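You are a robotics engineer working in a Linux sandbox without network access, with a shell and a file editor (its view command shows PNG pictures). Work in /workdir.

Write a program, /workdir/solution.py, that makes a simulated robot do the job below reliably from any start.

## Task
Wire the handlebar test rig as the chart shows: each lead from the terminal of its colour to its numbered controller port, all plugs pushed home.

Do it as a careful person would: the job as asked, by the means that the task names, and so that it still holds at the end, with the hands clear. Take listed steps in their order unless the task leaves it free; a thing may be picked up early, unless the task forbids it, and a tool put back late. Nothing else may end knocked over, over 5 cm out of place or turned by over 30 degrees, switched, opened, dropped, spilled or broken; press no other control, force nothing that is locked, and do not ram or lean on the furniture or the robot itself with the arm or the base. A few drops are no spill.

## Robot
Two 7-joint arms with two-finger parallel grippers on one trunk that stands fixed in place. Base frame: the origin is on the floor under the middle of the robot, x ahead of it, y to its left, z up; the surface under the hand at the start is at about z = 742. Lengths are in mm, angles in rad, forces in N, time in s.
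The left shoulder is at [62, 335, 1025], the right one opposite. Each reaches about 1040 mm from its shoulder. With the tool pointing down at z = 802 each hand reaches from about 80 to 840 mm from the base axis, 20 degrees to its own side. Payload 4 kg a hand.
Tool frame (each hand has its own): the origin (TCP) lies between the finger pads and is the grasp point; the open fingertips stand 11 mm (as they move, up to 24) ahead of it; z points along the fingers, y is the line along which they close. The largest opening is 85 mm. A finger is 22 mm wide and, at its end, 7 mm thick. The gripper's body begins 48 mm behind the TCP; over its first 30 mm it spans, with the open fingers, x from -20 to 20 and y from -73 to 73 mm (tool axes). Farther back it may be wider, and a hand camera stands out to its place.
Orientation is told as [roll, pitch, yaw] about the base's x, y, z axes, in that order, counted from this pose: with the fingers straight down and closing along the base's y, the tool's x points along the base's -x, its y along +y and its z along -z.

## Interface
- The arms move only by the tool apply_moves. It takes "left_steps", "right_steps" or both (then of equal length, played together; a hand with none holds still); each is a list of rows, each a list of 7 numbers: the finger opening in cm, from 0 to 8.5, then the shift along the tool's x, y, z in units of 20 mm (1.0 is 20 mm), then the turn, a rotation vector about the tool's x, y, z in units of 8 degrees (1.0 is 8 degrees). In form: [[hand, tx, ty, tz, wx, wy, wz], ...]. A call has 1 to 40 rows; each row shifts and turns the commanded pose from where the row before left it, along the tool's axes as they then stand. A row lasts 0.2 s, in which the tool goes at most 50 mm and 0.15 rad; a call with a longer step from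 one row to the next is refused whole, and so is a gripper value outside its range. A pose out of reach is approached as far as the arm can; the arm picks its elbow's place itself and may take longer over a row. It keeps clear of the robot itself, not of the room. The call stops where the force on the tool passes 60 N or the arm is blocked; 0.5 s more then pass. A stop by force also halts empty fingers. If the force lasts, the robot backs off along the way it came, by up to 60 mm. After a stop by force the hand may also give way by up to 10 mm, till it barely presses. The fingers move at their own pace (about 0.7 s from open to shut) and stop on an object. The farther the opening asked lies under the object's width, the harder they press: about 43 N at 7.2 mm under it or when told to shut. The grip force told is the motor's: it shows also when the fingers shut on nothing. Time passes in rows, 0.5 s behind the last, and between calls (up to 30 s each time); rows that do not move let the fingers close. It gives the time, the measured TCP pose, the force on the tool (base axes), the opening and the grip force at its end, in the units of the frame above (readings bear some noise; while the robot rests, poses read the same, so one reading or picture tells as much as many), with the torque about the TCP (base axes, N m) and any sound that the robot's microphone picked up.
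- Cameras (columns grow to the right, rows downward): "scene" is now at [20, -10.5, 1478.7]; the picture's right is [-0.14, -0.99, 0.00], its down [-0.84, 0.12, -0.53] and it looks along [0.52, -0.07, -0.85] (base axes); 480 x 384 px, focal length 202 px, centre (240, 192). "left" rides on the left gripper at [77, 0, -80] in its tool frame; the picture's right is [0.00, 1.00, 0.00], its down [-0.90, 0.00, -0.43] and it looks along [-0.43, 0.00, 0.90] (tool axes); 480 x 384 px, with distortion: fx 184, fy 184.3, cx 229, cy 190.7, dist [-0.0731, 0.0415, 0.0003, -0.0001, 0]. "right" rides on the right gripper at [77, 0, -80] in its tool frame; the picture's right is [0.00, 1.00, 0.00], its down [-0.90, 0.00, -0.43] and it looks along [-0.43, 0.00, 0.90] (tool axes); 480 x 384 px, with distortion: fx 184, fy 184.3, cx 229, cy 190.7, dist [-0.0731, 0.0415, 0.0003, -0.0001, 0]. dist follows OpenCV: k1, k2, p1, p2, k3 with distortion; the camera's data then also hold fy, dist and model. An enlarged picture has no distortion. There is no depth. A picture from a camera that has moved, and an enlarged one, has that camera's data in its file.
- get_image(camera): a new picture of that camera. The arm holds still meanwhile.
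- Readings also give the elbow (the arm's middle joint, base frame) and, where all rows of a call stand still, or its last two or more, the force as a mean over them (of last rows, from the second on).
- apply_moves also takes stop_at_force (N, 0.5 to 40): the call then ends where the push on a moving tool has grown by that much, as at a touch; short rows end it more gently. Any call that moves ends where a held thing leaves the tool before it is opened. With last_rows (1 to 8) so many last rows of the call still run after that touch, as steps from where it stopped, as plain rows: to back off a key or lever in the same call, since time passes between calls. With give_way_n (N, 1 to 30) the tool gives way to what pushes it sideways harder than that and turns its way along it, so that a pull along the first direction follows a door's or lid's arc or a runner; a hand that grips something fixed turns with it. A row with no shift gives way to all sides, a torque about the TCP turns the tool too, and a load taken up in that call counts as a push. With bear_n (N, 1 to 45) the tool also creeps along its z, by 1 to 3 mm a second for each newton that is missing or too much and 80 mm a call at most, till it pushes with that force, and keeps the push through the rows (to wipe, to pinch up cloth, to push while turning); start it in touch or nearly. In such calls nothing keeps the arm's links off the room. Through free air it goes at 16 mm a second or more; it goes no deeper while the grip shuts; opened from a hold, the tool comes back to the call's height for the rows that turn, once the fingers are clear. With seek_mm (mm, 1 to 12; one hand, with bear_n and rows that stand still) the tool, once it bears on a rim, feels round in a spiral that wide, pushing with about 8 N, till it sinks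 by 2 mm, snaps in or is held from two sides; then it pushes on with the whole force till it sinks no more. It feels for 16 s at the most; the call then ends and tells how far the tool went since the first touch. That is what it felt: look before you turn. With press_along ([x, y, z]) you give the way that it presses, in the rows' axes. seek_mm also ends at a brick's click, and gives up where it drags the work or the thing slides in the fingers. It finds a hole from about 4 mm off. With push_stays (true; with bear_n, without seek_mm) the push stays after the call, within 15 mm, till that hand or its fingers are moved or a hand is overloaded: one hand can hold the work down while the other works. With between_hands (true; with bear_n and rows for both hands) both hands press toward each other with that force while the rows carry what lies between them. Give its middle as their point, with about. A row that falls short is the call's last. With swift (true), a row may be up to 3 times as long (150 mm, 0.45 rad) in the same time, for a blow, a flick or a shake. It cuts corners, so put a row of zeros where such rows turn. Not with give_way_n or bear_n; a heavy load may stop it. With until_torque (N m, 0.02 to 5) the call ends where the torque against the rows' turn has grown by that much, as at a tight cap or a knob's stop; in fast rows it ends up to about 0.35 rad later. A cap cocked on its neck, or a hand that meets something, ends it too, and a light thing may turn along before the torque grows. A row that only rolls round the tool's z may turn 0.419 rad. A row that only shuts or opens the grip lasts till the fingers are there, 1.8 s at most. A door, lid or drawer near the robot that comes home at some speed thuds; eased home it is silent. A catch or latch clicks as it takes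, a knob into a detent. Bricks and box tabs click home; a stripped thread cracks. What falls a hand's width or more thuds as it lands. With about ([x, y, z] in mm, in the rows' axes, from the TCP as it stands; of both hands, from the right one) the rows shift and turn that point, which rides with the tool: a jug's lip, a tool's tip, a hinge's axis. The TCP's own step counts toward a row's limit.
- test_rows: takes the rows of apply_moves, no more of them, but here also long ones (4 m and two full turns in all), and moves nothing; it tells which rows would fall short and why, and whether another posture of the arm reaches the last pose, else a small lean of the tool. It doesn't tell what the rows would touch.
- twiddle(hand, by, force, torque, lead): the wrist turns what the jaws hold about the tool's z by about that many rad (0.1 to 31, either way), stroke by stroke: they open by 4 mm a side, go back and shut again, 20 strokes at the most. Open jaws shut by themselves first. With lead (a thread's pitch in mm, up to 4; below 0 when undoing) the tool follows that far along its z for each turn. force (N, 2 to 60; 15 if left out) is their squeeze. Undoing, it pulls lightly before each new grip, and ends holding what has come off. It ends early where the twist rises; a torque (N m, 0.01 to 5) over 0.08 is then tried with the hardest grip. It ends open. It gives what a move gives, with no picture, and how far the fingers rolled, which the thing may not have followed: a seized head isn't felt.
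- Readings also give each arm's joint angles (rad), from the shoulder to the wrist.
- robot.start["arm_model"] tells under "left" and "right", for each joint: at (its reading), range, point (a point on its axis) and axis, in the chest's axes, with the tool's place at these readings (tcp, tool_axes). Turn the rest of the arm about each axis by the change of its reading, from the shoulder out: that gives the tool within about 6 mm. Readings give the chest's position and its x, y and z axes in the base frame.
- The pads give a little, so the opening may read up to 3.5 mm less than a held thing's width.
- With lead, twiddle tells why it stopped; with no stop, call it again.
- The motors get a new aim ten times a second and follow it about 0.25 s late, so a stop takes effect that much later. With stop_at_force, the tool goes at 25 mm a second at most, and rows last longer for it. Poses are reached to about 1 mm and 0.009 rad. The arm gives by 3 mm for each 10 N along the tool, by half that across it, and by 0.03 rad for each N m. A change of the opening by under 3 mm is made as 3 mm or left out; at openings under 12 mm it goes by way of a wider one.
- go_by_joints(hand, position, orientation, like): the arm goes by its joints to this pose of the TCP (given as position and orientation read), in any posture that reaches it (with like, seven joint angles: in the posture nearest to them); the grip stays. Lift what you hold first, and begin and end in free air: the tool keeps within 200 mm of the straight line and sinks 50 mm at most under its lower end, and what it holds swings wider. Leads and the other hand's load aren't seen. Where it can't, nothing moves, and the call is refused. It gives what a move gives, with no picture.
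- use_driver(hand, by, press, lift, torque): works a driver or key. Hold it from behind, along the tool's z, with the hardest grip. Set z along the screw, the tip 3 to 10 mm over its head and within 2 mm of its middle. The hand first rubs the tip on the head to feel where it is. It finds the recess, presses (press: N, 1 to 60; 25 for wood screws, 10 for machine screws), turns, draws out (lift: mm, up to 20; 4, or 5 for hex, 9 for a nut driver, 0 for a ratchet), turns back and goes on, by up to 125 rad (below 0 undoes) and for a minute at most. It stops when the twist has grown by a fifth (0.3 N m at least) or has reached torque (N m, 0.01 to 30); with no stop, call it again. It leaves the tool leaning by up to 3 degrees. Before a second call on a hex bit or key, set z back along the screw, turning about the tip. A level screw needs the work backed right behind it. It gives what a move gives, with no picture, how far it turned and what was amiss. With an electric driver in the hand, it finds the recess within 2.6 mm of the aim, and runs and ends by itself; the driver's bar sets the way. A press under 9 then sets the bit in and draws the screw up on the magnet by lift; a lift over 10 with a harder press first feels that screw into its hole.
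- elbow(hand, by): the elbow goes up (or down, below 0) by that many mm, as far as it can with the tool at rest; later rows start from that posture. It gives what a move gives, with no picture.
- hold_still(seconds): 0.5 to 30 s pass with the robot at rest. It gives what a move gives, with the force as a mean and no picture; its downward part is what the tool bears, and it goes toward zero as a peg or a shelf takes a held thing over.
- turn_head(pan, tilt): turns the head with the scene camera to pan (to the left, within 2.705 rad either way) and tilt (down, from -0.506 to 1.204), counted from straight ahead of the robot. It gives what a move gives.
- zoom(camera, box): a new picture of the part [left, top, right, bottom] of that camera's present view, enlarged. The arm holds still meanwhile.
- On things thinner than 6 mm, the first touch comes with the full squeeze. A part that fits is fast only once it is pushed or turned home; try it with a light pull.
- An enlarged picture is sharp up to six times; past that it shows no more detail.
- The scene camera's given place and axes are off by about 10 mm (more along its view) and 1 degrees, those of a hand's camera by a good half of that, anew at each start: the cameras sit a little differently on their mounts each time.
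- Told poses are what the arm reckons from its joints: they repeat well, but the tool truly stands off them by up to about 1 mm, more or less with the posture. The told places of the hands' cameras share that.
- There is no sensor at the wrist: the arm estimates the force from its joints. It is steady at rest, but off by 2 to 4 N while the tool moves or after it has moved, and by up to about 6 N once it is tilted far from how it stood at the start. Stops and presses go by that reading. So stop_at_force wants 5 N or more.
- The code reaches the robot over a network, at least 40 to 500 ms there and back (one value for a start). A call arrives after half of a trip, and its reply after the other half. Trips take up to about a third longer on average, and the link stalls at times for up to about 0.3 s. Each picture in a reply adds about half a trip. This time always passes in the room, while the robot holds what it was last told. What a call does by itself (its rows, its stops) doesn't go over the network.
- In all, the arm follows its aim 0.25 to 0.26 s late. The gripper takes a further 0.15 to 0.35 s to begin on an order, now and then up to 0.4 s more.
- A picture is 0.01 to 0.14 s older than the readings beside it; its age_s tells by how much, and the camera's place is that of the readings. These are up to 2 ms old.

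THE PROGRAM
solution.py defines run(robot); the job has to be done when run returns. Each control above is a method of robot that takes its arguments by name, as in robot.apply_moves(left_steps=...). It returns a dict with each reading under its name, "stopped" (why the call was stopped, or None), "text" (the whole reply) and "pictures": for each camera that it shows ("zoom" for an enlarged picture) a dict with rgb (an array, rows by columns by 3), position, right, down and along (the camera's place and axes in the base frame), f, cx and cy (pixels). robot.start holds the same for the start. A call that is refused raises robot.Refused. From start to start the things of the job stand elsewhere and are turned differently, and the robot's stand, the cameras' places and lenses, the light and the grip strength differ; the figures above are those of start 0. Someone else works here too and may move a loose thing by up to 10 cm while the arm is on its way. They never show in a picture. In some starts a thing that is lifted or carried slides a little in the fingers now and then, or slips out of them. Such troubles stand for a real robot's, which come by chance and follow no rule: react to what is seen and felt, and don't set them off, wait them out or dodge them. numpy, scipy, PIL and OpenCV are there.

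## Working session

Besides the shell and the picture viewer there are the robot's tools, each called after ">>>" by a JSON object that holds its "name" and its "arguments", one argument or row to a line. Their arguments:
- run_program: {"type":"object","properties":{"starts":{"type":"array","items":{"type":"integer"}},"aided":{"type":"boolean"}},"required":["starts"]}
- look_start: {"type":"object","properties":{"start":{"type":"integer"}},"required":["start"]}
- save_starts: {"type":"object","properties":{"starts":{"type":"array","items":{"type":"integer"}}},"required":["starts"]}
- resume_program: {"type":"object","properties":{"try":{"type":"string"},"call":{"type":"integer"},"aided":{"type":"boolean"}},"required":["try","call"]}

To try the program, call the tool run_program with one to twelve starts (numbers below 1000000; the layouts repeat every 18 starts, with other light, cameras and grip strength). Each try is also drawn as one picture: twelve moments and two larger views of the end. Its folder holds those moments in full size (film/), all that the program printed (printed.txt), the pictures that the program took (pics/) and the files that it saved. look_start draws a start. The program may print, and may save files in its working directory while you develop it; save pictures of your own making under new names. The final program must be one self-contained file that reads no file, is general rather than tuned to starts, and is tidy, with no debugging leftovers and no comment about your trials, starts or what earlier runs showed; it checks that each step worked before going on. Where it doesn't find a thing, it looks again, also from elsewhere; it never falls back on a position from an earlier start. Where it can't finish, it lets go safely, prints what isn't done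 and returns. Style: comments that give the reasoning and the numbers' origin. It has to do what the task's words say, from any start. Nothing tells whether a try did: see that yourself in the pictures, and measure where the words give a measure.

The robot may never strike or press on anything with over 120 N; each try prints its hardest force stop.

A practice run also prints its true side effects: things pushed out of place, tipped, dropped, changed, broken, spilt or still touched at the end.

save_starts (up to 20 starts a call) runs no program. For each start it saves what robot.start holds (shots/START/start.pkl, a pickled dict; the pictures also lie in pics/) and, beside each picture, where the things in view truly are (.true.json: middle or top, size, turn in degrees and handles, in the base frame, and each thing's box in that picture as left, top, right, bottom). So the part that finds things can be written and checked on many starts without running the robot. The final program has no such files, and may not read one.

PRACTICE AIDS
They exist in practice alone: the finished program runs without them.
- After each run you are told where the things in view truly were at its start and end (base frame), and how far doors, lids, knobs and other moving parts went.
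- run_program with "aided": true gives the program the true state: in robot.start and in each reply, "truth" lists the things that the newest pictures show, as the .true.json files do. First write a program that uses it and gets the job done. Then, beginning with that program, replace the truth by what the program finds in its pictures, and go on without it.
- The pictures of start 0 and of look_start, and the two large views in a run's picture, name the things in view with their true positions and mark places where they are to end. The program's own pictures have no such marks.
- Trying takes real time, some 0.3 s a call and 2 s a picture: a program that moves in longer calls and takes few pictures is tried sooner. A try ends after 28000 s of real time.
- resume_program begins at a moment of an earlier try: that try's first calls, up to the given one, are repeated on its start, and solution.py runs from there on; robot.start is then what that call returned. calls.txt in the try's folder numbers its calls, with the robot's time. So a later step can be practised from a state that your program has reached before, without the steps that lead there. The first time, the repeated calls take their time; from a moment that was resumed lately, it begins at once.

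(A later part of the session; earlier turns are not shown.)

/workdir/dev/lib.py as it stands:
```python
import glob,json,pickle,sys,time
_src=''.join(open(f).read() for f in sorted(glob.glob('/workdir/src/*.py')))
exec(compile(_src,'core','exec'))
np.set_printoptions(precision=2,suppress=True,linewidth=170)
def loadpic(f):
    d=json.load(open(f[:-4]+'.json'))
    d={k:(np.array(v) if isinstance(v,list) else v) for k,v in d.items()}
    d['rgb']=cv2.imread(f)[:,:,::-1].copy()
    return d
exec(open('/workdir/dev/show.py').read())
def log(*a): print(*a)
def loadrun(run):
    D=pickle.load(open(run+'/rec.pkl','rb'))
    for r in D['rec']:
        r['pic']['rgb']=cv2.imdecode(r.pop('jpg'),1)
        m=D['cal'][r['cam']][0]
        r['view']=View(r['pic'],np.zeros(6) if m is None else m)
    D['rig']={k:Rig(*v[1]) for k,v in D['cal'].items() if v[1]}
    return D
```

```bash
cd /workdir && cat src/70_job.py
```

```text
# ---------------------------------------------------------------- the job

SHOULDERS = {name: np.array([62.0, side * 335.0]) for name, side in SIDE.items()}
ARM_REACH = 715.0       # from the shoulder, seen from above, with the fingers pointing down
FIELD = ((-290.0, -70.0), (-320.0, 385.0))      # the clear part of the bench, in the rig's coordinates
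MAX_GAP = 2.0           # a plug that is home is seen within this of its socket
MAX_STEPS = 60          # ten would do; the rest is for setbacks


class Job:
    def __init__(self, robot):
        self.robot = robot
        self.hands = [Hand(robot, name) for name in SIDE]
        self.survey = self.rig = self.plan = None
        self.wired = {}             # socket: how far its plug stands short of home
        self.loose = {}             # colour of an unfinished lead: its plugs on the bench, from right to left
        self.colour = None          # the lead in work
        self.setbacks = Counter()   # by colour, since its last success
        self.reseats = Counter()    # by socket
        self.stuck = set()          # colours whose plug is to be drawn elsewhere before the next attempt
        self.phantoms = []          # places where a seeming plug proved to be none
        self.pinched = []           # places where a cord was pinched, so as not to repeat what didn't help

    def sockets(self, colour):
        """The two sockets of a lead, from right to left."""
        return sorted((colour, self.survey.chart[colour]), key=SOCKETS.get)

    def vacant(self, colour):
        return [socket for socket in self.sockets(colour) if socket not in self.wired]

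    def anchors(self, colour):
        """Where the cord leaves plugs that are already in."""
        return [self.rig.point(BOOT_END - BODY_FRONT, SOCKETS[socket]) for socket in self.sockets(colour)
                if socket in self.wired]

    def left_of(self, plug):
        return self.rig.local(plug.centre)[1]

    def in_field(self, points):
        local = self.rig.local(points)
        return np.all([(local[..., k] >= low) & (local[..., k] <= high) for k, (low, high) in enumerate(FIELD)], axis=0)

    def in_bay(self, points):
        """Whether points lie where a finished lead may fence them off: within the reach of its cord,
        and between its sockets or, for its bulge, up to 15 mm beside them."""
        inward, left, _ = np.moveaxis(self.rig.local(points), -1, 0)
        inside = np.zeros(inward.shape, bool)
        for colour in set(COLOURS) - set(self.loose):
            low, high = (SOCKETS[socket] for socket in self.sockets(colour))
            way = sum(np.hypot(inward - BOOT_END + BODY_FRONT, left - end) for end in (low, high))
            inside |= (way < CORD_LENGTH) & (left > low - 15) & (left < high + 15)
        return inside

    def nearest_first(self, point):
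        return sorted(self.hands, key=lambda hand: apart(point, SHOULDERS[hand.name]))

    # ------------------------------------------------------------ looking

    def overview(self):
        """Looks at the bench with the hands out of the way. Gives the (colour, socket) that don't
        look as they should: a cord may have pulled a plug out, or one may have slipped half in."""
        for hand in self.hands:
            hand.park()
        views = self.survey.bench_views()
        lying = self.rig.point(0, 0, PLUG_RADIUS - SOCKET_HEIGHT)
        self.plan = Plan(views, lying, self.rig.yaw, (-400, 0), (-480, 500), 1.0)
        fronts = Plan(views, self.rig.origin, self.rig.yaw, (-90, 10), (-300, 390), 1.0)
        doubtful = []
        for colour in COLOURS:
            for socket in self.sockets(colour):
                gap = fronts.gap(colour, self.rig, socket)
                if socket in self.wired and gap is not None and gap <= MAX_GAP:
                    self.wired[socket] = gap
                elif socket in self.wired or gap is not None:
                    doubtful.append((colour, socket))
        return doubtful

    def inspect(self, colour, socket):
        """Looks at a socket from close above, and pushes its plug home unless that is known and
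        seen to be so. Tells whether anything was touched."""
        self.colour = colour
        point = self.rig.point(-20, SOCKETS[socket])
        hand = self.nearest_first(point)[0]
        gaps = (plan.gap(colour, hand.rig, socket) for plan in hand.looks_down(point, self.rig.yaw, hand.rig.origin[2]))
        gap = next((gap for gap in gaps if gap is not None), None)
        log("INSPECT", socket, gap)  #D
        known = self.wired.pop(socket, None) is not None
        if gap is not None and (gap > MAX_GAP or not known) and self.reseats[socket] < 3:
            self.reseats[socket] += 1
            hand.reseat(colour, socket, gap)
            self.wired[socket] = 0.0
            return True
        if gap is not None and known:
            self.wired[socket] = gap
        hand.park()
        return False

    def loose_plugs(self, colour):
        """The likeliest plugs on the bench, as many as the lead still has to have there."""
        found = []
        for plug in self.plan.plugs(colour):
            if len(self.cord_of(plug)) < 12:
                plug.score *= 0.6       # no 60 mm of cord behind it: more likely some other thing
            disproved = any(apart(plug.centre, point) < 15 for point in self.phantoms)
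            if self.rig.local(plug.centre)[0] < -15 and plug.score > (0.7 if disproved else 0.3):
                found.append(plug)
        return sorted(sorted(found, key=lambda plug: -plug.score)[:len(self.vacant(colour))], key=self.left_of)

    def lost_end(self, colour):
        """The cord's course, from the end at which no plug is seen. It is traced both ways from
        the longest piece that shows."""
        seen = cv2.blur(self.plan.maps[colour], (3, 3)) * self.in_field(self.plan.grid)
        if seen.max() < 0.3:
            raise Trouble("the lead is not to be seen")
        parts, _ = ndimage.label(seen > 0.5 * seen.max())
        points = self.plan.grid[parts == np.bincount(parts[parts > 0]).argmax()]
        seed = points[len(points) // 2]
        yaws = np.radians(np.arange(0, 180, 6))
        yaw = yaws[self.plan.mean(self.plan.maps[colour], seed, yaws, np.arange(-12, 13, 3), [0]).argmax()]
        trail = np.r_[self.plan.trace(colour, seed, yaw)[:0:-1], self.plan.trace(colour, seed, yaw + np.pi)]
        known = self.anchors(colour) + [plug.point(BOOT_END) for plug in self.loose[colour]]
        return max((trail, trail[::-1]), key=lambda way: min((apart(way[0], point) for point in known), default=0))

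    def search(self, colour, point):
        """Looks from close above round a point; gives a further loose plug of the lead, or none."""
        hand = self.nearest_first(point)[0]
        plan = hand.look_down(point, self.rig.yaw, self.rig.bench + PLUG_RADIUS)
        hand.park()
        # A plug that is in shows within 45 mm of its anchor, being higher than the plan's level.
        return [plug for plug in plan.plugs(colour)
                if all(apart(plug.centre, other.centre) > 11 for other in self.loose[colour])
                and all(apart(plug.centre, anchor) > 45 for anchor in self.anchors(colour))][:1]

    # ------------------------------------------------------------ choosing

    def next_colour(self):
        """A lead that is carried along sweeps the loose ones that it passes, so those nearest to
        their sockets go first. But a lead that is begun is finished, unless it has had four setbacks."""
        places = {colour: np.mean([self.left_of(plug) for plug in plugs]) for colour, plugs in self.loose.items() if plugs}

        def sweep(colour):
            if colour not in places:
                return 0.0
            start, goal = places[colour], np.mean([SOCKETS[socket] for socket in self.sockets(colour)])
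            passed = [place for place in places.values() if (place - start) * (goal - place) > 0]
            return sum(abs(goal - place) for place in passed) + 0.2 * abs(goal - start)
        return min(self.loose, key=lambda colour: (self.setbacks[colour] // 4, len(self.vacant(colour)), sweep(colour)))

    def spots(self, colour, near, hand):
        """Places to lay a plug, facing the rig, within the reach of the hand and of the cord.
        Room for the fingers (up to 26 mm all round) counts ten times as much as nearness."""
        room = self.plan.room(np.maximum(self.plan.others[colour], self.plan.maps[colour]), 18)
        centres = self.plan.grid[::10, ::10].reshape(-1, 3)
        good = self.in_field(centres) & (apart(centres, SHOULDERS[hand.name]) < ARM_REACH)
        for anchor in self.anchors(colour):
            good &= apart(centres, anchor) < CORD_LENGTH - 70
        centres = centres[good]
        free = np.min([self.plan.values(room, centres + along * heading(self.rig.yaw)) for along in (-20, 0, 20)], axis=0)
        cost = apart(centres, near) - 10 * np.minimum(free, 26)
        return [Plug(colour, centre, self.rig.yaw) for centre in centres[np.argsort(cost)]]

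    def under_wiring(self, plug):
        """Whether a plug that is in (it stands out 38 mm) is over the place where the fingers would go."""
        inward, left, _ = self.rig.local(plug.point(GRIP_AT))
        return inward > -58 and any(abs(left - SOCKETS[socket]) < 36 for socket in self.wired)

    def pinch_cost(self, colour, trail, k, room):
        """How bad the k-th point of a cord is for pinching it. It should be near the plug, and leave
        the fingers 18 mm of room, also from the rest of that cord. In a bay they can't move freely;
        nearer to the rig than 62 mm they meet the plugs that are in; and within 130 mm of its own
        socket a cord still hangs in the air."""
        rest = np.delete(trail, slice(max(k - 8, 0), k + 9), axis=0)
        free = min(self.plan.values(room, trail[k:k + 1])[0], np.min(apart(rest, trail[k]) - 2, initial=18))
        cost = 0.3 * k - 2 * free + 10 * self.in_bay(trail[k]) + 30 * (self.rig.local(trail[k])[0] > -62)
        cost += sum(0.3 * max(130 - apart(trail[k], anchor), 0) for anchor in self.anchors(colour))
        return cost + sum(10 * (apart(trail[k], point) < 15) for point in self.pinched)

    def pull_costs(self, colour, trail, k, pulls, room):
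        """How bad each pull at the k-th point of a cord is. The plug is taken to follow like the
        end of a chain with links of 15 mm. All weights are in mm of room round that plug."""
        chain = np.r_[trail[k::-3], [trail[0] + 4 * (trail[0] - trail[1])]]     # the last point is the plug's body
        links, start = apart(chain[1:], chain[:-1]), chain[-1]
        chain = np.repeat(chain[:, None], len(pulls), axis=1)
        crossed = np.zeros(len(pulls))
        for _ in range(24):
            chain[0] += pulls / 24
            crossed = np.maximum(crossed, 16 - self.plan.values(room, chain[0]))
            for j, link in enumerate(links):
                toward = chain[j + 1] - chain[j]
                chain[j + 1] = chain[j] + toward * link / np.maximum(np.linalg.norm(toward, axis=1, keepdims=True), link)
        fingers, body, nose = chain[0], chain[-1], (chain[-1] - chain[-2]) / links[-1]

        # The plug should have moved, and lie free, out of the bays and facing the rig.
        cost = -0.3 * np.minimum(apart(body, start), 60) - np.minimum(self.plan.values(room, body), 28)
        cost += 8 * self.in_bay(body) - 6 * nose @ heading(self.rig.yaw) + 50 * ~self.in_field(body)
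        # The fingers should cross no other cord, and neither push their own together, which kinks
        # and twists it, nor draw it taut.
        squeeze = (apart(trail, trail[k]) - apart(trail, fingers[:, None])).max(1)
        cost += 0.03 * np.linalg.norm(pulls, axis=1) + crossed + 0.15 * np.maximum(squeeze, 0)
        for anchor in self.anchors(colour):
            cost += 100 * (apart(fingers, anchor) > CORD_LENGTH - 5 * k - 30)
        return cost + 100 * ~self.in_field(fingers)

    def tows(self, colour, trail):
        """Ways to draw the plug at the head of the trail into the open, the best first:
        (the piece of cord to pinch, the pull)."""
        room = self.plan.room(self.plan.others[colour], SOCKET_HEIGHT)
        pulls = np.array([length * heading(yaw) for length in (50, 80, 120) for yaw in np.radians(np.arange(0, 360, 15))])
        ways = []
        for k in range(3, len(trail) - 2, 3):
            if -325 < self.rig.local(trail[k])[0] < -45:        # on the bench, and off the rig's base board
                yaw = bearing(trail[k - 2] - trail[k + 2])
                cord = Plug(colour, trail[k] - GRIP_AT * heading(yaw), yaw)
                costs = self.pinch_cost(colour, trail, k, room) + self.pull_costs(colour, trail, k, pulls, room)
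                ways += [(costs[j], cord, pulls[j]) for j in np.argsort(costs)[:2]]
        return [way[1:] for way in sorted(ways, key=lambda way: way[0])]

    def way_out(self, hand, plug, socket, onward):
        """The poses that free a lead which may lie under a wired cord; else none. Carried straight
        off, it would wind that cord round the fingers."""
        cords = [self.cord_of(other) for other in self.loose[plug.colour]]
        if self.anchors(plug.colour) or not self.in_bay(np.vstack([plug.centre, *cords])).any():
            return []
        # Its other plug is set down 320 mm to the side of the socket, which leaves the cord slack.
        other, = set(self.sockets(plug.colour)) - {socket}
        aside = np.sign(SOCKETS[other] - SOCKETS[socket])
        spot = self.spots(plug.colour, self.rig.point(-220, SOCKETS[socket] + 320 * aside), hand)[0].centre
        log("  spot", self.rig.local(spot))  #D
        ways = (hand.way_out(plug, spot, -aside * leftward(self.rig.yaw), height) for height in (HANGING, 400, 300))
        return next((way for way in ways if hand.can_grip(plug, then=way + onward)), [])

    # ------------------------------------------------------------ acting

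    def connect(self, plug, socket):
        """Takes the plug to its socket, if one hand can do both; as upright as may be."""
        for lean in LEANS:
            for hand in self.nearest_first((plug.centre + self.rig.socket(socket)) / 2):
                if hand.can_grip(plug, then=hand.reach_for(socket, lean)):
                    log("=== connect", plug.colour, socket, hand.name, np.degrees(lean))  #D
                    way_out = self.way_out(hand, plug, socket, hand.reach_for(socket, lean))
                    log("  out", [hand.rig.local(p[0]) for p in way_out[1:2]])  #D
                    hand.take(plug)
                    for pose in way_out: hand.gently(pose); self.robot.get_image(camera="scene")  #D
                    way_out = []  #D
                    hand.gently(*way_out, *hand.way_to(socket, hand.lying, lean))
                    hand.seat(plug.colour, socket, lean)
                    self.wired[socket] = 0.0
                    self.setbacks[plug.colour] = 0
                    return True
        return False

    def relay(self, plug, near):
        """Lays the plug down at a good place near a point, if a hand can."""
        for flip in (0.0, np.pi):
            for hand in self.nearest_first(plug.centre):
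                if not hand.can_grip(plug, flip):
                    continue
                for spot in self.spots(plug.colour, near, hand)[:60:6]:
                    if hand.can_grip(plug, flip, [hand.over(spot, CARRY, flip), hand.over(spot, 1, flip)]):
                        log("=== relay", plug.colour, hand.name, flip, self.rig.local(spot.centre))  #D
                        hand.take(plug, flip)
                        hand.lay(spot, flip)
                        return True
        return False

    def tow(self, colour, trail):
        """Draws the plug at the head of the trail into the open by its cord."""
        for cord, pull in self.tows(colour, trail)[:10]:
            for hand, flip in itertools.product(self.nearest_first(cord.centre), (0.0, np.pi)):
                if hand.can_grip(cord, flip, [hand.over(cord.moved(pull), 1, flip)]):
                    log("=== tow", colour, hand.name, flip, self.rig.local(cord.centre), pull)  #D
                    self.pinched.append(cord.centre)
                    hand.drag(cord, pull, flip)
                    return
        raise Trouble("no hand gets at the cord")

    def cord_of(self, plug):
        return self.plan.trace(plug.colour, plug.point(BOOT_END), plug.yaw + np.pi)

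    def advance(self, colour):
        """One step toward wiring this lead. Setbacks change the means: where a plug stays lost the
        other one goes first, and one that has snagged or failed twice is drawn elsewhere."""
        self.colour = colour
        plugs, sockets = self.loose[colour], self.vacant(colour)
        if len(plugs) < len(sockets) and not (plugs and self.setbacks[colour] % 2):
            trail = self.lost_end(colour)
            plugs = sorted(plugs + self.search(colour, trail[0]), key=self.left_of)
            log("=== search", colour, self.rig.local(trail[0]), len(trail), len(plugs))  #D
            if len(plugs) < len(sockets):
                self.tow(colour, trail)
                return

        # The left plug is for the left socket, so that the cord doesn't cross itself; and the
        # one that leads the way goes first, so that it isn't dragged over the other.
        leftwards = np.mean([SOCKETS[socket] for socket in sockets]) > np.mean([self.left_of(plug) for plug in plugs])
        plug, socket = (plugs[-1], sockets[-1]) if leftwards else (plugs[0], sockets[0])
        if colour not in self.stuck and not self.under_wiring(plug):
            try:
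                if self.connect(plug, socket) or self.relay(plug, self.rig.point(-140, SOCKETS[socket])):
                    return
            except Missing:
                self.phantoms.append(plug.centre)
                raise
            except Trouble as trouble:
                if isinstance(trouble, Snagged) or self.setbacks[colour] % 2:
                    self.stuck.add(colour)
                raise
        self.stuck.discard(colour)
        self.tow(colour, self.cord_of(plug))

    def free_hands(self, snagged=False):
        """Lays down what a hand holds: at a free place, or where it is if its cord won't follow."""
        for hand in self.hands:
            if hand.parked or self.plan is None:
                continue
            if hand.holding and hand.height > 10:
                hand.relax()
                inward = hand.rig.local(hand.pose[0])[0]
                hand.shift(min(0.0, -70 - inward) * heading(hand.rig.yaw), step=4.0)    # out from between the sockets
                position, axes = hand.aim
                spots = [] if snagged else self.spots(self.colour, position - 50 * heading(hand.rig.yaw), hand)
                if spots:
                    with suppress(Snagged):
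                        hand.lay(Plug(self.colour, spots[0].centre, bearing(-axes[:, 0])))
                        continue
                hand.touch_down()
            hand.let_go()

    def step(self):
        """One look and one deed. Tells whether there was anything left to do."""
        for colour, socket in self.overview():
            if self.inspect(colour, socket):
                return True
        self.loose = {colour: self.loose_plugs(colour) for colour in COLOURS if self.vacant(colour)}
        log("loose", {c: [(*np.round(self.rig.local(p.centre)[:2]).astype(int).tolist(), int(np.degrees(p.yaw)), round(p.score, 2)) for p in ps] for c, ps in self.loose.items()})  #D
        if self.loose:
            self.advance(self.next_colour())
        return bool(self.loose)

    def work(self):
        self.survey = Survey(self.robot, self.hands)
        self.rig = self.survey.rig
        for _ in range(MAX_STEPS):
            try:
                if not self.step():
                    return
            except (Trouble, self.robot.Refused) as trouble:
                print(f"Setback with the {self.colour} lead: {trouble}.")
                log("TROUBLE", self.colour, trouble)  #D
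                self.setbacks[self.colour] += 1
                self.free_hands(isinstance(trouble, Snagged))
        raise Trouble("too many setbacks")

    def report(self):
        if self.survey is None:
            print("Not done: no lead is wired.")
            return
        for colour in COLOURS:
            port = self.survey.chart[colour]
            undone = [name for socket, name in ((colour, "its terminal"), (port, f"port {port}"))
                      if self.wired.get(socket, np.inf) > MAX_GAP]
            if undone:
                print(f"Not done: the {colour} lead is not home in {' and '.join(undone)}.")
            else:
                print(f"The {colour} lead runs from its terminal to port {port}; both plugs are home.")


def run(robot):
    job = Job(robot)
    try:
        job.work()
    except (Trouble, robot.Refused) as trouble:
        print(f"Giving up: {trouble}.")
        with suppress(Trouble, robot.Refused):
            job.free_hands()
            for hand in job.hands:
                hand.park()
    job.report()
```

```bash
cd /workdir && cat src/20_view.py src/30_rig.py
```

```text
# ---------------------------------------------------------------- pictures

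class View:
    """A picture with its camera. `mount` corrects the told place: a shift and a rotation
    vector, both in the camera's own axes, so that it holds wherever the camera goes."""

    def __init__(self, picture, mount=np.zeros(6)):
        self.picture = picture
        self.rgb = picture["rgb"]
        told = np.array([picture["right"], picture["down"], picture["along"]], float)
        self.position = picture["position"] + mount[:3] @ told
        self.axes = Rotation.from_rotvec(mount[3:]).as_matrix() @ told
        self.focal = np.array([picture["f"], picture.get("fy", picture["f"])])
        self.centre = np.array([picture["cx"], picture["cy"]])
        self.dist = np.array(picture.get("dist", np.zeros(5)), float)

    def project(self, points):
        """Pixels of points in the room, by OpenCV's lens model."""
        local = (points - self.position) @ self.axes.T
        depth = np.maximum(local[..., 2], 1e-3)
        x, y = local[..., 0] / depth, local[..., 1] / depth
        k1, k2, p1, p2, k3 = self.dist
        r2 = x * x + y * y
        radial = 1 + r2 * (k1 + r2 * (k2 + r2 * k3))
        bent = np.stack([x * radial + 2 * p1 * x * y + p2 * (r2 + 2 * x * x),
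                         y * radial + 2 * p2 * x * y + p1 * (r2 + 2 * y * y)], -1)
        return bent * self.focal + self.centre

    def onto_level(self, points, z):
        """Where the lines of sight through these points meet the level z."""
        sight = points - self.position
        return self.position + sight * (z - self.position[2]) / sight[..., 2:]

    def sample(self, grid):
        """The picture at a grid of points in the room, and which of them it shows."""
        pixels = np.clip(self.project(grid) - 0.5, -1e4, 1e4).astype(np.float32)    # centres lie at halves
        rows, columns = self.rgb.shape[:2]
        shown = ((pixels >= 0) & (pixels <= [columns - 1, rows - 1])).all(-1)
        image = cv2.remap(self.rgb, pixels, None, cv2.INTER_LINEAR, borderMode=cv2.BORDER_REPLICATE)
        return image.astype(np.float32), shown

    def zoom_box(self, points):
        """The smallest box of the picture's shape that holds the points; six times at the most."""
        pixels = self.project(np.reshape(points, (-1, 3)))
        size = np.array(self.rgb.shape[1::-1], float)
        half = size * np.clip((np.ptp(pixels, axis=0) / size).max(), 1 / 6, 1) / 2
        middle = np.clip((pixels.min(0) + pixels.max(0)) / 2, half, size - half)
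        return [int(round(v)) for v in (*(middle - half), *(middle + half))]


def plane_grid(origin, row_axis, row_span, column_axis, column_span, step):
    rows = np.arange(row_span[0], row_span[1] + step / 2, step)
    columns = np.arange(column_span[0], column_span[1] + step / 2, step)
    return origin + rows[:, None, None] * row_axis + columns[None, :, None] * column_axis


def ramp(value, low, high):
    """A soft threshold: 0 at `low`, 1 at `high`."""
    return np.clip((value - low) / (high - low), 0.0, 1.0).astype(np.float32)


def balanced(image, where):
    """Takes out the colour cast: bench, wall and chart are grey, and they fill most of a view."""
    pixels = image[where]
    top = pixels.max(-1)
    grey = pixels[(top > 50) & (top < 250) & (pixels.min(-1) > 0.6 * top)]
    if len(grey) < 50:
        return image
    cast = np.median(grey / grey.mean(-1, keepdims=True), axis=0)
    return image / cast.astype(np.float32)


def hues(image):
    """How surely (0 to 1) each pixel has each of the four strong colours. All tests are shares
    of the brightest channel, so that shadows don't matter; the 12 keeps grain in the black
    parts out. Each ramp lies between the grey bench and the lead's own colour."""
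    red, green, blue = np.moveaxis(image, -1, 0)
    top = image.max(-1) + 12.0
    return {
        "red": ramp((red - np.maximum(green, blue)) / top, 0.15, 0.40) * ramp(green / top, 0.65, 0.5),
        "yellow": ramp((np.minimum(red, green) - blue) / top, 0.20, 0.45) * ramp(green / top, 0.45, 0.6),
        "green": ramp((green - np.maximum(red, blue)) / top, 0.08, 0.25),
        "blue": ramp((blue - np.maximum(red, green)) / top, 0.10, 0.28),
    }


# ---------------------------------------------------------------- finding the rig

def rough_rig(view):
    """Finds the rig, to a few cm, by the pattern of its four coloured terminal blocks; or None."""
    step = 5.0
    level = np.array([0.0, 0.0, BENCH_GUESS + SOCKET_HEIGHT])
    best_score, best = 0.0, None
    for yaw in np.radians(np.arange(-30, 31, 2)):
        grid = plane_grid(level, heading(yaw), (250, 1000), leftward(yaw), (-900, 900), step)
        image, shown = view.sample(grid)
        score = 1.0
        for colour, strength in hues(balanced(image, shown)).items():
            # A block covers about 45 x 65 mm of this view; wider things of its colour cancel out.
            block = cv2.blur(strength * shown, (9, 13))
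            beside = cv2.blur(strength * shown, (33, 13))
            score = score * np.roll(np.clip(block - beside, 0.02, 1), -int(TERMINALS[colour] / step), axis=1)
        row, column = np.unravel_index(score.argmax(), score.shape)
        if score[row, column] > best_score:
            # The blocks' tops make them seem some 15 mm behind their sockets.
            best_score, best = score[row, column], Rig(grid[row, column] - 15 * heading(yaw), yaw)
    return best if best_score ** 0.25 > 0.12 else None      # one hidden block is borne, two are not


def dark_discs(view, rig):
    """Points on the rig's front plane where the picture shows a disc like a socket's."""
    step = 0.5
    grid = plane_grid(rig.origin, UP, (-60, 60), leftward(rig.yaw), (-320, 410), step)
    image, shown = view.sample(grid)
    light = cv2.GaussianBlur(np.log(image.max(-1) + 10), (0, 0), 1.0)

    # Normalised correlation with a dark disc that has a faint metal ring round its hole.
    radius = np.hypot(*np.mgrid[-21:22, -21:22]) * step
    pattern = ramp(radius, SOCKET_RADIUS - 1, SOCKET_RADIUS + 1) + 0.3 * np.exp(-(radius - 3.5) ** 2)
    inside = (radius < SOCKET_RADIUS + 2.5).astype(np.float32)
    inside /= inside.sum()
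    pattern = (pattern - (pattern * inside).sum()).astype(np.float32)
    spread = cv2.filter2D(light ** 2, -1, inside) - cv2.filter2D(light, -1, inside) ** 2
    match = cv2.filter2D(light, -1, pattern * inside) / np.sqrt((spread + 1e-3) * (pattern ** 2 * inside).sum())
    match *= ndimage.minimum_filter(shown, len(pattern))
    peaks = np.argwhere((match > 0.6) & (match == ndimage.maximum_filter(match, 21)))

    # The rim is then found along 48 spokes. An oval is fitted, since the plane is known only
    # roughly; a rim that strays from it by 0.3 mm is that of a letter or of a half-hidden disc.
    turn = np.linspace(0, 2 * np.pi, 48, endpoint=False)
    oval = np.stack([np.ones_like(turn), np.sin(turn), np.cos(turn), np.sin(2 * turn), np.cos(2 * turn)], 1)
    reach = np.arange(SOCKET_RADIUS - 2.5, SOCKET_RADIUS + 2.6, 0.125) / step
    discs = []
    for row, column in peaks.astype(float):
        for _ in range(3):
            spokes = ndimage.map_coordinates(
                light, [row + np.outer(np.sin(turn), reach), column + np.outer(np.cos(turn), reach)], order=1)
            rise = np.gradient(spokes, axis=1)
            rise = np.maximum(rise - 0.5 * rise.max(1, keepdims=True), 0) + 1e-9
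            edge = (rise * reach).sum(1) / rise.sum(1)
            fit = np.linalg.lstsq(oval, edge, rcond=None)[0]
            row, column = row + fit[1], column + fit[2]
        if (edge - oval @ fit).std() * step < 0.3:
            discs.append(grid[0, 0] + step * (row * UP + column * leftward(rig.yaw)))
    return np.array(discs).reshape(-1, 3)


def find_sockets(view, rig, doubt):
    """{socket: pixel}, for a rig whose place is known to within `doubt`. Every pair of discs is
    tried as every pair of sockets, and the pairing that explains most discs wins. The ports
    repeat every 34 mm, so a tie counts as not found."""
    # A disc has about its true size in a plane within 30 mm of the true one.
    shifts = [shift for shift in (0, -30, 30, -60, 60) if abs(shift) <= doubt]
    discs = max((dark_discs(view, Rig(rig.point(shift, 0), rig.yaw)) for shift in shifts), key=len)
    flat = rig.local(view.onto_level(discs, rig.origin[2]))
    spots = flat[:, 1] + 1j * flat[:, 0]        # as complex numbers, one factor turns and scales
    names = sorted(SOCKETS, key=SOCKETS.get)
    places = np.array([SOCKETS[name] for name in names])
    pairings = set()
    for i, j in itertools.permutations(range(len(spots)), 2):
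        for a, b in itertools.combinations(range(len(places)), 2):
            stretch = (spots[j] - spots[i]) / (places[b] - places[a])
            if abs(stretch - 1) > 0.2 or abs(spots[i] - places[a]) > doubt:
                continue
            miss = np.abs((spots[i] + stretch * (places - places[a]))[:, None] - spots)
            pairings.add(tuple((k, miss[k].argmin()) for k in range(len(places)) if miss[k].min() < 3.0))
    ranked = sorted(pairings, key=len, reverse=True)
    if not ranked or len(ranked[0]) < (3 if doubt < PORTS[2] / 2 else 4):
        return {}
    if any(len(other) == len(ranked[0]) and not set(other) & set(ranked[0]) for other in ranked[1:]):
        return {}
    return {names[k]: view.project(discs[i]) for k, i in ranked[0]}


def adjust(sightings, rig, rig_doubt, mount_doubt):
    """The camera's mount and the rig's place that best explain the sockets seen, and the miss
    that is left. sightings: [(picture, {socket: pixel})]."""
    def misses(x):
        moved = Rig(rig.origin + x[6:9], rig.yaw + x[9])
        out = []
        for picture, seen in sightings:
            view = View(picture, x[:6])
            points = np.array([moved.socket(name) for name in seen])
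            scale = np.linalg.norm(points - view.position, axis=1, keepdims=True) / view.focal
            out.append(((view.project(points) - list(seen.values())) * scale).ravel())
        return np.concatenate(out)

    # A disc is found to about 0.3 mm. A mount is said to be off by a degree for each 10 mm
    # (hence 570 mm a radian); the rig's turn shows over its half length of 300 mm.
    noise = 0.3
    doubt = np.repeat([mount_doubt, mount_doubt / 570, rig_doubt, rig_doubt / 300], [3, 3, 3, 1])
    x = least_squares(lambda x: np.r_[misses(x) / noise, x / doubt], np.zeros(10),
                      x_scale=doubt, loss="soft_l1", f_scale=2.0).x
    return x[:6], Rig(rig.origin + x[6:9], rig.yaw + x[9]), np.sqrt(np.mean(misses(x) ** 2))


def read_chart(view, rig):
    """{colour: port}, or None. Each coloured line on the chart runs level to the circle of its
    port, and the circles count from the top. The white line doesn't show on the paper, so white
    has the row in which there is a circle but no line."""
    # The chart stands about 170 mm behind the sockets; this is its plane, seen from the front.
    grid = plane_grid(rig.point(170, 0), -UP, (-450, 0), -leftward(rig.yaw), (-330, 330), 1.5)
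    image, shown = view.sample(grid)
    ends = {}
    for colour, strength in hues(balanced(image, shown)).items():
        parts, _ = ndimage.label(ndimage.binary_closing(strength * shown > 0.5, np.ones((1, 5))))
        # A label with its line is the one flat patch of its colour over 120 mm (80 cells) long.
        lines = [(k + 1, columns) for k, (rows, columns) in enumerate(ndimage.find_objects(parts))
                 if columns.stop - columns.start > max(80, 3 * (rows.stop - rows.start))]
        if len(lines) != 1:
            return None
        label, end = lines[0][0], lines[0][1].stop
        ends[colour] = np.array([np.nonzero(parts[:, end - 8:end] == label)[0].mean(), end])
    heights = np.sort([end[0] for end in ends.values()])
    pitch = np.median(np.diff(heights))         # at most one of the three gaps is a double one
    rows = {colour: int(round((end[0] - heights[0]) / max(pitch, 1))) for colour, end in ends.items()}
    if pitch < 10 or len(set(rows.values())) < 4 or max(rows.values()) > 4:
        return None
    slope, first = np.polyfit(list(rows.values()), list(ends.values()), 1)

    def circle(row):
        y, x = first + row * slope
        return cv2.getRectSubPix(image.min(-1), (int(pitch), int(0.8 * pitch)), (x + 0.45 * pitch, y)).ravel()

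    typical = np.mean([circle(row) for row in rows.values()], axis=0)
    free = [row for row in range(max(rows.values()) - 4, 5) if row not in rows.values()]
    rows["white"] = max(free, key=lambda row: np.corrcoef(circle(row), typical)[0, 1])
    return {colour: row - min(rows.values()) + 1 for colour, row in rows.items()}
```

```bash
cd /workdir && cat src/40_leads.py; cat dev/raw.py; cat dev/ov2.py; cat dev/lg.py
```

```text
# ---------------------------------------------------------------- finding plugs and cords

@dataclass
class Plug:
    """A plug that lies on the bench with its pin toward `yaw`, or a place for one."""
    colour: str
    centre: np.ndarray
    yaw: float
    score: float = 1.0

    def point(self, along):
        return self.centre + along * heading(self.yaw)

    def moved(self, by):
        return Plug(self.colour, self.centre + by, self.yaw)

    def patch(self, along, half_width):
        return plane_grid(self.centre, heading(self.yaw), along, leftward(self.yaw), (-half_width, half_width), 1.0)


class Plan:
    """Pictures from one camera, redrawn as seen from straight above, for things at one level.
    `maps` tells how surely each cell has a lead's colour or is dark; `others`, for each colour,
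    how surely it has that of another lead."""

    def __init__(self, views, origin, yaw, ahead, across, step):
        self.view, self.step = views[0], step
        self.grid = plane_grid(origin, heading(yaw), ahead, leftward(yaw), across, step)
        images, masks = zip(*(view.sample(self.grid) for view in views))
        weights = np.array([ndimage.distance_transform_edt(mask) + 1e-3 for mask in masks], np.float32)[..., None]
        image, shown = (weights * images).sum(0) / weights.sum(0), np.any(masks, axis=0)
        self.image = image  #D

        # White and dark are told against the bare bench round them: the median over 50 mm.
        coarse = cv2.resize(image, None, fx=step / 2, fy=step / 2, interpolation=cv2.INTER_AREA)
        bench = cv2.medianBlur(np.clip(coarse, 0, 255).astype(np.uint8), 25).astype(np.float32)
        bench = cv2.resize(cv2.GaussianBlur(bench, (0, 0), 2), shown.shape[::-1])
        white = np.minimum(1.2 * bench + 5, 252)        # a fifth brighter, unless the camera clips
        self.maps = hues(balanced(image, shown))
        grey = 1 - np.max(list(self.maps.values()), axis=0)
        self.maps["white"] = grey * ramp(image, white - np.maximum(0.7 * (white - bench), 8), white).min(-1)
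        self.maps["dark"] = grey * ramp((image / (bench + 5)).max(-1), 0.75, 0.5)
        for layer in self.maps.values():
            layer *= shown
        self.others = {colour: np.max([self.maps[other] for other in COLOURS if other != colour], axis=0)
                       for colour in COLOURS}

    def values(self, layer, points):
        index = [(points - self.grid[0, 0]) @ (neighbour - self.grid[0, 0]) / self.step ** 2
                 for neighbour in (self.grid[1, 0], self.grid[0, 1])]
        return ndimage.map_coordinates(layer, index, order=1)

    def mean(self, layer, centres, yaws, along, across):
        """The mean of a layer over a set of points, for each of many places that a plug may have."""
        a, b = (v.ravel() for v in np.meshgrid(along, across))
        cos, sin = np.cos(yaws)[..., None], np.sin(yaws)[..., None]
        offsets = np.stack([a * cos - b * sin, a * sin + b * cos, 0 * a * cos], -1)
        return self.values(layer, centres[..., None, :] + offsets).mean(-1)

    def likeness(self, colour, centres, yaws):
        """How much like a plug (0 to 1): a coloured body wider than a cord, none of that colour
        beside or ahead of it, a black boot and a cord behind. What another cord hides counts
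        a good half."""
        def part(name, along, across, credit=0.0):
            seen = self.mean(self.maps[name], centres, yaws, along, across)
            return seen + credit * self.mean(self.others[colour], centres, yaws, along, across) if credit else seen
        body = np.minimum(*(part(colour, np.linspace(-11, 11, 7), [side * 2.5, side * 4], 0.6) for side in (-1, 1)))
        beside = part(colour, np.linspace(-20, 12, 5), [-10, 10])
        ahead = part(colour, [20, 24, 28], [-3, 0, 3])
        boot = part("dark", [-22, -20, -18], [-1.5, 0, 1.5], 0.55)
        tail = np.max([part(colour, [-28, -32], [left]) for left in (-3, 0, 3)], axis=0)
        return np.clip(body - 0.7 * beside - 0.4 * ahead, 0, 1) * (0.3 + 0.55 * boot + 0.15 * tail)

    def plugs(self, colour):
        """Everything that looks like a plug of this colour, the likeliest first."""
        # The search starts wherever the colour fills a 9 mm square, which a 4 mm cord doesn't.
        size = int(9 / self.step) | 1
        thick = cv2.blur(self.maps[colour], (size, size))
        thick -= cv2.blur(self.maps[colour], (4 * size + 1, 4 * size + 1))
        seeds = np.argwhere((thick > 0.3) & (thick == ndimage.maximum_filter(thick, size)))
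        yaws = np.radians(np.arange(0, 360, 8))[:, None]
        slide = np.arange(-14, 15, 2.0)[:, None] * np.stack([np.cos(yaws), np.sin(yaws), 0 * yaws], -1)
        found = []
        for row, column in seeds:
            centres = self.grid[row, column] + slide
            scores = self.likeness(colour, centres, yaws)
            k, j = np.unravel_index(scores.argmax(), scores.shape)
            if scores[k, j] > 0.25:
                found.append(self.refine(Plug(colour, centres[k, j], yaws[k, 0])))

        # Without a boot nothing scores over 0.3, and two plugs can't share a body or a boot.
        kept = []
        for plug in sorted(found, key=lambda plug: -plug.score):
            if plug.score > 0.35 and all(apart(plug.point(along), other.point(along)) > 2 * PLUG_RADIUS - 1
                                         for other in kept for along in (0, -20)):
                kept.append(plug)
        return kept

    def refine(self, plug):
        """Shifts and turns the plug till its outline fits: inside it the body's colour and the
        boot's black count for it, bare bench against it, and a cord on top not at all."""
        body = 2 * self.maps[plug.colour] + self.others[plug.colour] - 1
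        boot = 2 * self.maps["dark"] + self.others[plug.colour] - 1
        for size in (2.0, 1.0, 1.0, 0.5, 0.25):
            along, left, turn = size * np.array(list(itertools.product((0, -1, 1), repeat=3))).T
            centres = plug.point(along[:, None]) + left[:, None] * leftward(plug.yaw)
            yaws = plug.yaw + turn / PIN_TIP
            fit = 4 * self.mean(body, centres, yaws, np.linspace(BODY_REAR, BODY_FRONT, 20), np.linspace(-6.5, 6.5, 14))
            fit += self.mean(boot, centres, yaws, np.linspace(BOOT_END, BODY_REAR, 8), np.linspace(-3.8, 3.8, 8))
            plug = Plug(plug.colour, centres[fit.argmax()], wrap(yaws[fit.argmax()]))
        plug.score = float(self.likeness(plug.colour, plug.centre, np.array(plug.yaw)))
        return plug

    def room(self, taken, height):
        """A layer with the distance to the nearest thing in `taken`. What is thinner than half
        a cord is grain, or the glint on a pin. A cord may hang in the air, so it is counted all
        along its line of sight up to `height`."""
        thin = int(np.ceil(2.0 / self.step))
        taken = ndimage.binary_opening(taken > 0.5, np.ones((thin, thin))).astype(np.float32)
        smeared = [self.values(taken, self.view.onto_level(self.grid + up * UP, self.grid[0, 0, 2]))
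                   for up in np.arange(0, height + 1, 6)]
        return (ndimage.distance_transform_edt(np.max(smeared, axis=0) < 0.5) * self.step).astype(np.float32)

    def trace(self, colour, point, yaw):
        """Follows a cord from a point on it, also for 40 mm under other cords; a point every 5 mm."""
        trail, sure = [point], 1
        turns = np.radians(np.arange(-40, 41, 4))
        while len(trail) < min(sure + 8, CORD_LENGTH / 5 + 4):
            own, hidden = (self.mean(layer, trail[-1], yaw + turns, [3, 5, 7, 10], [-1, 0, 1])
                           for layer in (self.maps[colour], self.others[colour]))
            best = (own + 0.3 * hidden - 0.3 * np.abs(turns)).argmax()
            yaw += turns[best]
            trail.append(trail[-1] + 5 * heading(yaw))
            if own[best] > 0.4:
                sure = len(trail)
        return np.array(trail[:sure])

    def gap(self, colour, rig, socket):
        """By how much the plug in this socket stands short of home, or None if there is none.
        The plan must be at the sockets' level. The boot is the mark, as the body has the colour
        of the terminal behind it."""
        gaps, lefts = (v.ravel() for v in np.meshgrid(np.arange(-3, HOME + 2, 0.5), np.arange(-3, 3.1, 1.0)))
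        centres, yaw = rig.point(-(BODY_FRONT + gaps[:, None]), SOCKETS[socket] + lefts[:, None]), np.array(rig.yaw)
        parts = (("dark", np.linspace(BOOT_END + 2, BODY_REAR, 8), [-2, 0, 2]),
                 (colour, np.linspace(BODY_REAR + 3, BODY_REAR + 10, 8), [-3, 0, 3]),
                 (colour, np.linspace(BOOT_END - 5, BOOT_END, 6), [0]))
        boot, body, cord = (self.mean(self.maps[name], centres, yaw, *patch) for name, *patch in parts)
        hidden = sum(self.mean(self.others[colour], centres, yaw, *patch) for _, *patch in parts)
        best = (boot + body + cord + 0.8 * hidden).argmax()       # another cord on top must not shift the fit
        if body[best] > 0.3 and boot[best] + cord[best] > 0.4: log("  seat", socket, gaps[best], lefts[best], boot[best], body[best], cord[best])  #D
        return gaps[best] if body[best] > 0.5 and boot[best] + cord[best] > 0.7 else None


# ---------------------------------------------------------------- the plug in the hand

@dataclass
class Hold:
    """How a plug sits between the fingers: its middle in the tool's axes, and how far its nose
    dips. The pads fix the rest. It points along the tool's -x, away from the hand's camera."""
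    centre: np.ndarray
    dip: float = 0.0

    @property
    def forward(self):
        return np.array([-np.cos(self.dip), 0.0, np.sin(self.dip)])

    def point(self, along, up=0.0):
        return self.centre + along * self.forward - up * np.array([np.sin(self.dip), 0.0, np.cos(self.dip)])


def summit(signal, near):
    """The middle of the peak at this index, to a fraction of a sample."""
    index = np.arange(max(near - 5, 0), min(near + 6, len(signal)))
    weight = np.maximum(signal[index] - 0.5 * signal[index].max(), 0) + 1e-9
    return weight @ index / weight.sum()


def measure_hold(view, pose, lying, colour):
    """How the plug sits in the fingers, or None if no plug is seen there, or another cord with it.
    `lying` is the hold that it would have if it had lain flat and had not moved since.

    The camera looks along the gap between the pads. It sees three edges cross that gap: the two
    ends of the boot and the front of the body. The boot's width tells how far off they are."""
    position, axes = pose
    camera = (view.position - position) @ axes
    sight = (lying.centre - camera) * [1, 0, 1]
    distance = np.linalg.norm(sight)
    sight /= distance
    onward = np.array([-sight[2], 0.0, sight[0]])

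    # A strip square to the line of sight, in cells of 0.1 mm; column 80 is the middle of the gap.
    step, first = 0.1, -30.0
    grid = plane_grid(lying.centre, onward, (first, 34), np.array([0.0, 1.0, 0.0]), (-8, 8), step)
    strip, _ = view.sample(position + grid @ axes.T)
    line = np.log(strip[:, 72:89] + 12).mean(1)

    # The boot is a fall of the light and, 5 to 12 mm on, a rise; it is 4 to 10 mm wide.
    rise = ndimage.gaussian_filter1d(line.max(1), 1.5, order=1)
    strength, start, end = max((min(-rise[i], rise[j]), i, j) for i in range(5, 280) for j in range(i + 50, i + 120))
    if strength < 0.05:
        log("  hold: no boot", strength)  #D
        return None
    start, end = summit(-rise, start), summit(rise, end)
    row = int(start + 0.45 * (end - start))
    sideways = ndimage.gaussian_filter1d(strip[row - 6:row + 7].max(-1).mean(0), 1.2, order=1)
    width = summit(sideways, 100 + sideways[100:131].argmax()) - summit(-sideways, 30 + sideways[30:61].argmin())

    def row_of(point):
        return ((point - camera) @ onward * distance / ((point - camera) @ sight) - first) / step

    # Where the three edges are on the plug, as (along, up). The boot is a cone, 7.15 mm wide at
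    # -18.1 and wider by 0.27 mm for each mm.
    boot_start, boot_end, body_front = (-23.8, 2.0), (-14.6, 4.0), (13.6, 5.5)

    def misses(x, front):
        hold = Hold(np.array([x[0], 0.0, x[1]]), x[2])
        near, far = row_of(hold.point(BOOT_END)), row_of(hold.point(BOOT_END + 10))
        along = BOOT_END + 10 * (row - near) / (far - near)
        boot = (7.15 + 0.27 * (along + 18.1)) * distance / ((hold.point(along) - camera) @ sight) / step
        lowest = max(hold.point(*edge)[2] for edge in ((BODY_REAR, -PLUG_RADIUS), (BODY_FRONT, -PLUG_RADIUS), (PIN_TIP, -1.5)))
        return [row_of(hold.point(*boot_start)) - start, row_of(hold.point(*boot_end)) - end,
                0.0 if front is None else (row_of(hold.point(*body_front)) - front) / 1.5, (boot - width) / 0.6,
                # Weaker hints: its lowest point was on the bench, and it was about where and as expected.
                (lowest - lying.centre[2] - PLUG_RADIUS) / 1.2, (x[0] - lying.centre[0]) / 6, x[2] / 0.3]

    def fit(front):
        x = least_squares(misses, [*lying.centre[[0, 2]], 0.01], args=(front,), x_scale=[1, 1, 0.05], loss="soft_l1").x
        return Hold(np.array([x[0], 0.0, x[1]]), x[2]), np.abs(misses(x, front)[:3]).max()

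    # The front edge has whatever lies behind it for a ground, so it is sought as any change of
    # colour within some 2 mm of where the boot alone puts it.
    change = np.linalg.norm(ndimage.gaussian_filter1d(line, 1.5, axis=0, order=1), axis=1)
    change -= ndimage.median_filter(change, 21)
    expected = row_of(fit(None)[0].point(*body_front))
    likely = np.exp(-0.5 * ((np.arange(len(change)) - expected) * step / 2.0) ** 2)
    front = summit(change, (np.minimum(change, 0.04) * likely).argmax())
    hold, miss = fit(front)
    if miss > 6 or front - end < 100:
        log("  hold: no fit", miss, front - end)  #D
        return None

    body = hues(strip[int(end) + 15:int(front) - 15, 40:121])
    own = body.pop(colour).mean() if colour in body else 1.0
    foreign = np.max(list(body.values()), axis=0).mean()
    log("  hold", hold.centre - lying.centre, np.degrees(hold.dip), "miss", miss, "foreign", foreign, "own", own)  #D
    return hold if own > 0.6 and foreign < 0.08 else None
# raw pictures of a run between two call numbers: raw.py RUN lo hi [RUN lo hi ...]
exec(open('dev/lib.py').read())
A=sys.argv[1:]; items=[]
for run,lo,hi in zip(A[::3],A[1::3],A[2::3]):
    D=loadrun(run); rig=D['rig']['scene']; R=[r for r in D['rec'] if int(lo)<=r['n']<=int(hi)]
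    for r in R:
        items.append(('%s %d %s'%(run.split('start')[1],r['n'],r['who'][2]),r['pic']['rgb']))
sheet('v/a.png',items,4,0.85 if len(items)>8 else 1.0)
# overviews at given call numbers: ov2.py START:n,n ...   (run prefix in $R)
exec(open('dev/lib.py').read())
import os
def ortho(views,rig,ahead=(-400,30),across=(-460,470),step=1.0,z=6):
    grid=plane_grid(rig.point(0,0,z-42),-heading(rig.yaw),(-ahead[1],-ahead[0]),-leftward(rig.yaw),(-across[1],-across[0]),step)
    out=np.zeros(grid.shape,np.float32)
    for v in views:
        im,sh=v.sample(grid); out[sh]=im[sh]
    return out
items=[]
for a in sys.argv[1:]:
    s,ns=a.split(':'); D=loadrun('runs/%s_start%s'%(os.environ['R'],s)); rig=D['rig']['scene']
    ov=[r for r in D['rec'] if 'overview' in r['who'] and 'bench_views' in r['who']]
    pairs=list(zip(ov[::2],ov[1::2]))
    if ns=='all': sel=pairs
    elif '-' in ns: sel=[p for p in pairs if int(ns.split('-')[0])<=p[1]['n']<=int(ns.split('-')[1])]
    else: sel=[min(pairs,key=lambda p:abs(p[1]['n']-int(n))) for n in ns.split(',')]
    for x,y in sel: items.append(('%s %d'%(s,y['n']),ortho([x['view'],y['view']],rig)))
cols=int(os.environ.get('C',3))
sheet('v/a.png',items,cols,1700/cols/931)
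import sys,re
# condensed log; -t: only the steps with trouble
only='-t' in sys.argv
for run in [a for a in sys.argv[1:] if a!='-t']:
    print('#####',run)
    out=[]
    for l in open(run+'/log.txt'):
        l=l.rstrip(); m=re.match(r'\[(\d+)\] (.*)',l); n,t=(m.groups() if m else ('',l))
        t=re.sub(r'\[ +','[',re.sub(r'(?<=\S)  +',' ',t))
        if t.startswith('cal '):
            if out and out[-1].startswith('cal '+t.split()[1]): out[-1]=t
            else: out.append(t)
        elif t.startswith('  seat'):
            w=t.split(); g,b,c,d=float(w[2]),float(w[4]),float(w[5]),float(w[6])
            if abs(g)>2 or c<0.7 or b+d<0.9: out.append('  seat? '+' '.join(w[1:]))
        elif t.startswith('  push'):
            w=t.split(); s=' %.1f@%.0f%s'%(float(w[2]),float(w[3]),'' if w[4]=='None' else '!')
            if '|push' in out[-1].split('|h')[-1]: out[-1]+=s
            else: out[-1]+=' |push'+s
        elif t.startswith('loose'):
            if not only: out.append(f'[{n}] '+re.sub(r"'(\w)\w+': ",r'\1',t).replace(', ',','))
        elif t.startswith('  hold'): out[-1]+=' |h'+t[6:].replace(' foreign 0.00','').replace(' own 1.00','').replace(' 0. ',' ')
        elif t.startswith('take') : out[-1]+=' |'+' '.join(t.split()[2:])
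        elif t.startswith('  stopped'): out[-1]+=f' |[{n}] stopped '+' '.join(re.findall(r'\[[^\]]*\]',t))+(' LEFT TOOL' if 'left the tool' in t else '')
        elif t.startswith('  '): out[-1]+=' |'+t.strip()
        elif t.startswith('chart') or t.startswith('scene'): 
            if not only: out.append(t)
        elif t.startswith('SHORT'): out[-1]+=' |SHORT'
        elif t.startswith('TROUBLE'): out[-1]+=f' |[{n}] '+t
        else: out.append(f'[{n}] '+t)
    if only: out=[o if re.search('TROUBLE|STOP|seek|HEARD|tow|relay|search|INSPECT|Error|seat',o) else o.split(' |')[0] for o in out if not o.startswith('cal')]
    print('\n'.join(out).replace('=== connect ','').replace('.00','')) 
```

```bash
cd /workdir && python3 dev/lg.py -t runs/020_start118 runs/020_start47 runs/020_start48 runs/020_start51 | cut -c1-600; python3 dev/raw.py runs/020_start118 256 280 runs/020_start47 306 335
```

```text
##### runs/020_start118
[38] yellow yellow right 0
[64] yellow 5 right 0
[90] white white left 0
[116] white 3 right 0
[142] blue blue right 0
[176] blue 2 left 0
[202] green 4 right 0
[228] green green left 0
[256] red red right 35 |spot [-270. -90. -36.] |out [array([-173.17, -190.75, 258. ])] |[-113.59 -190.33] 18.98 1 |grip 0.94 12.0 |h [-1.95 2.34] -1.73 miss 0.98 |SHORT |[272] stopped [-270.35 2.53 154.94] [1.8 3.1 -0.1] |[273] TROUBLE red the hand was stopped on its way |SHORT
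[278] HEARD thud
[283] === tow red right 0 [-223.02 -205.63 -36. ] [-60. -103.92 0. ] |cord -0.06 2.4
[296] red red left 0
[326] red 1 right 0
##### runs/020_start47
  seat? yellow -1 -2 0.43 0.84 0
[40] yellow yellow right 0
[66] yellow 5 right 0
[92] green 4 right 0
[118] green green left 0
[145] white white left 0
  seat? white -2.50 2 0.99 1 1
[183] === search white [-175.1 37.72 -36. ] 87 1
[183] white 3 left 0 |out [] |[187] TROUBLE white the plug is not where it seemed to be
  seat? white -2.50 2 0.97 1 1
[197] === search white [-176.51 34.97 -36. ] 88 0
[197] === tow white left 0 [-195.6 186.55 -36. ] [-35.36 35.36 0. ] |cord 1.49 2.4
[211] white 3 right 0
[242] === search blue [-160.77 16.02 -36. ] 104 2
[242] blue blue right 0
[280] blue 2 left 0
[306] red red right 20 |spot [-270. -70. -36.] |out [array([-164.84, -209.4 , 458. ])] |[-105.58 -209.89] 2.39 1 |brush [0. 0.] -0.47 |grip 0.83 12.0 |h [-0.32 1.25] -1.06 miss 0.21 |SHORT |[326] stopped [-271.68 33.92 340.03] [-1.7 -0.7 2. ] |[327] TROUBLE red the hand was stopped on its way |SHORT
[334] HEARD thud
[339] === tow red right 0 [-317.61 -72.69 -36. ] [60. -103.92 0. ] |cord 4.43 2.0
[353] red red left 0
[383] red 1 right 0
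##### runs/020_start48
[39] yellow yellow right 0
[65] yellow 5 right 0
[91] white white left 0
[117] white 3 right 0
[143] blue blue right 0 |spot [-220. 140. -36.] |out [array([-176.82, 160.13, 458. ])] |[-117.29 160.55] -11.82 0.93 |grip 1.37 11.9 |h [-0.35 0.36] -0.18 miss 0.10 |[155] stopped [-122.84 160.66 140.37] [2.8 0.8 -1.1] |[156] TROUBLE blue the hand was stopped on its way
  seat? 3 -2.50 1 0.97 1 1
[165] === tow blue right 0 [-201.12 148.66 -36. ] [-0. -80. 0.] |cord 1.27 3.1
[178] blue blue right 0 |spot [-250. 190. -36.] |out [array([-168.36, 174.52, 458. ])] |SHORT |[-112.22 174.1 ] 46.21 0.95 |grip 1.17 11.9 |h [5.52 -7.4 ] 24.33 miss 1.04 own 0.99 |[196] stopped [-121.15 -133.54 86.47] [2.9 -2.7 -0.3] |[197] TROUBLE blue the hand was stopped on its way |SHORT
[203] HEARD thud |[208] TROUBLE blue no hand gets at the cord
[210] blue blue right 0
[235] blue 2 left 35
[260] green 4 right 0
[285] green green left 20
[311] red red right 20
[349] red 1 right 0
##### runs/020_start51
[40] yellow yellow right 0
[66] yellow 5 right 0
[92] white white left 0
[117] white 3 right 0
[143] blue blue right 0
[177] blue 2 right 0
[203] green 4 right 0 |spot [-220. 290. -36.] |out [array([-184.11, 189.25, 458. ])] |[-123.36 191.02] 26.98 0.93 |brush [0. 0.] -0.66 |grip 3.44 12.1 |h [-0.42 -0.54] -4.56 miss 0.72 |[219] stopped [-127.15 189.08 131.84] [5.1 1.4 -3.1] |[220] TROUBLE green the hand was stopped on its way
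[229] === tow green left 0 [-128.57 199.93 -36. ] [56.57 -56.57 0. ] |cord 5.76 0.0 |[234] TROUBLE green the fingers did not close on the cord
[240] green 4 left 20
[279] green green left 0
[306] red red right 35
[341] red 1 right 0
```

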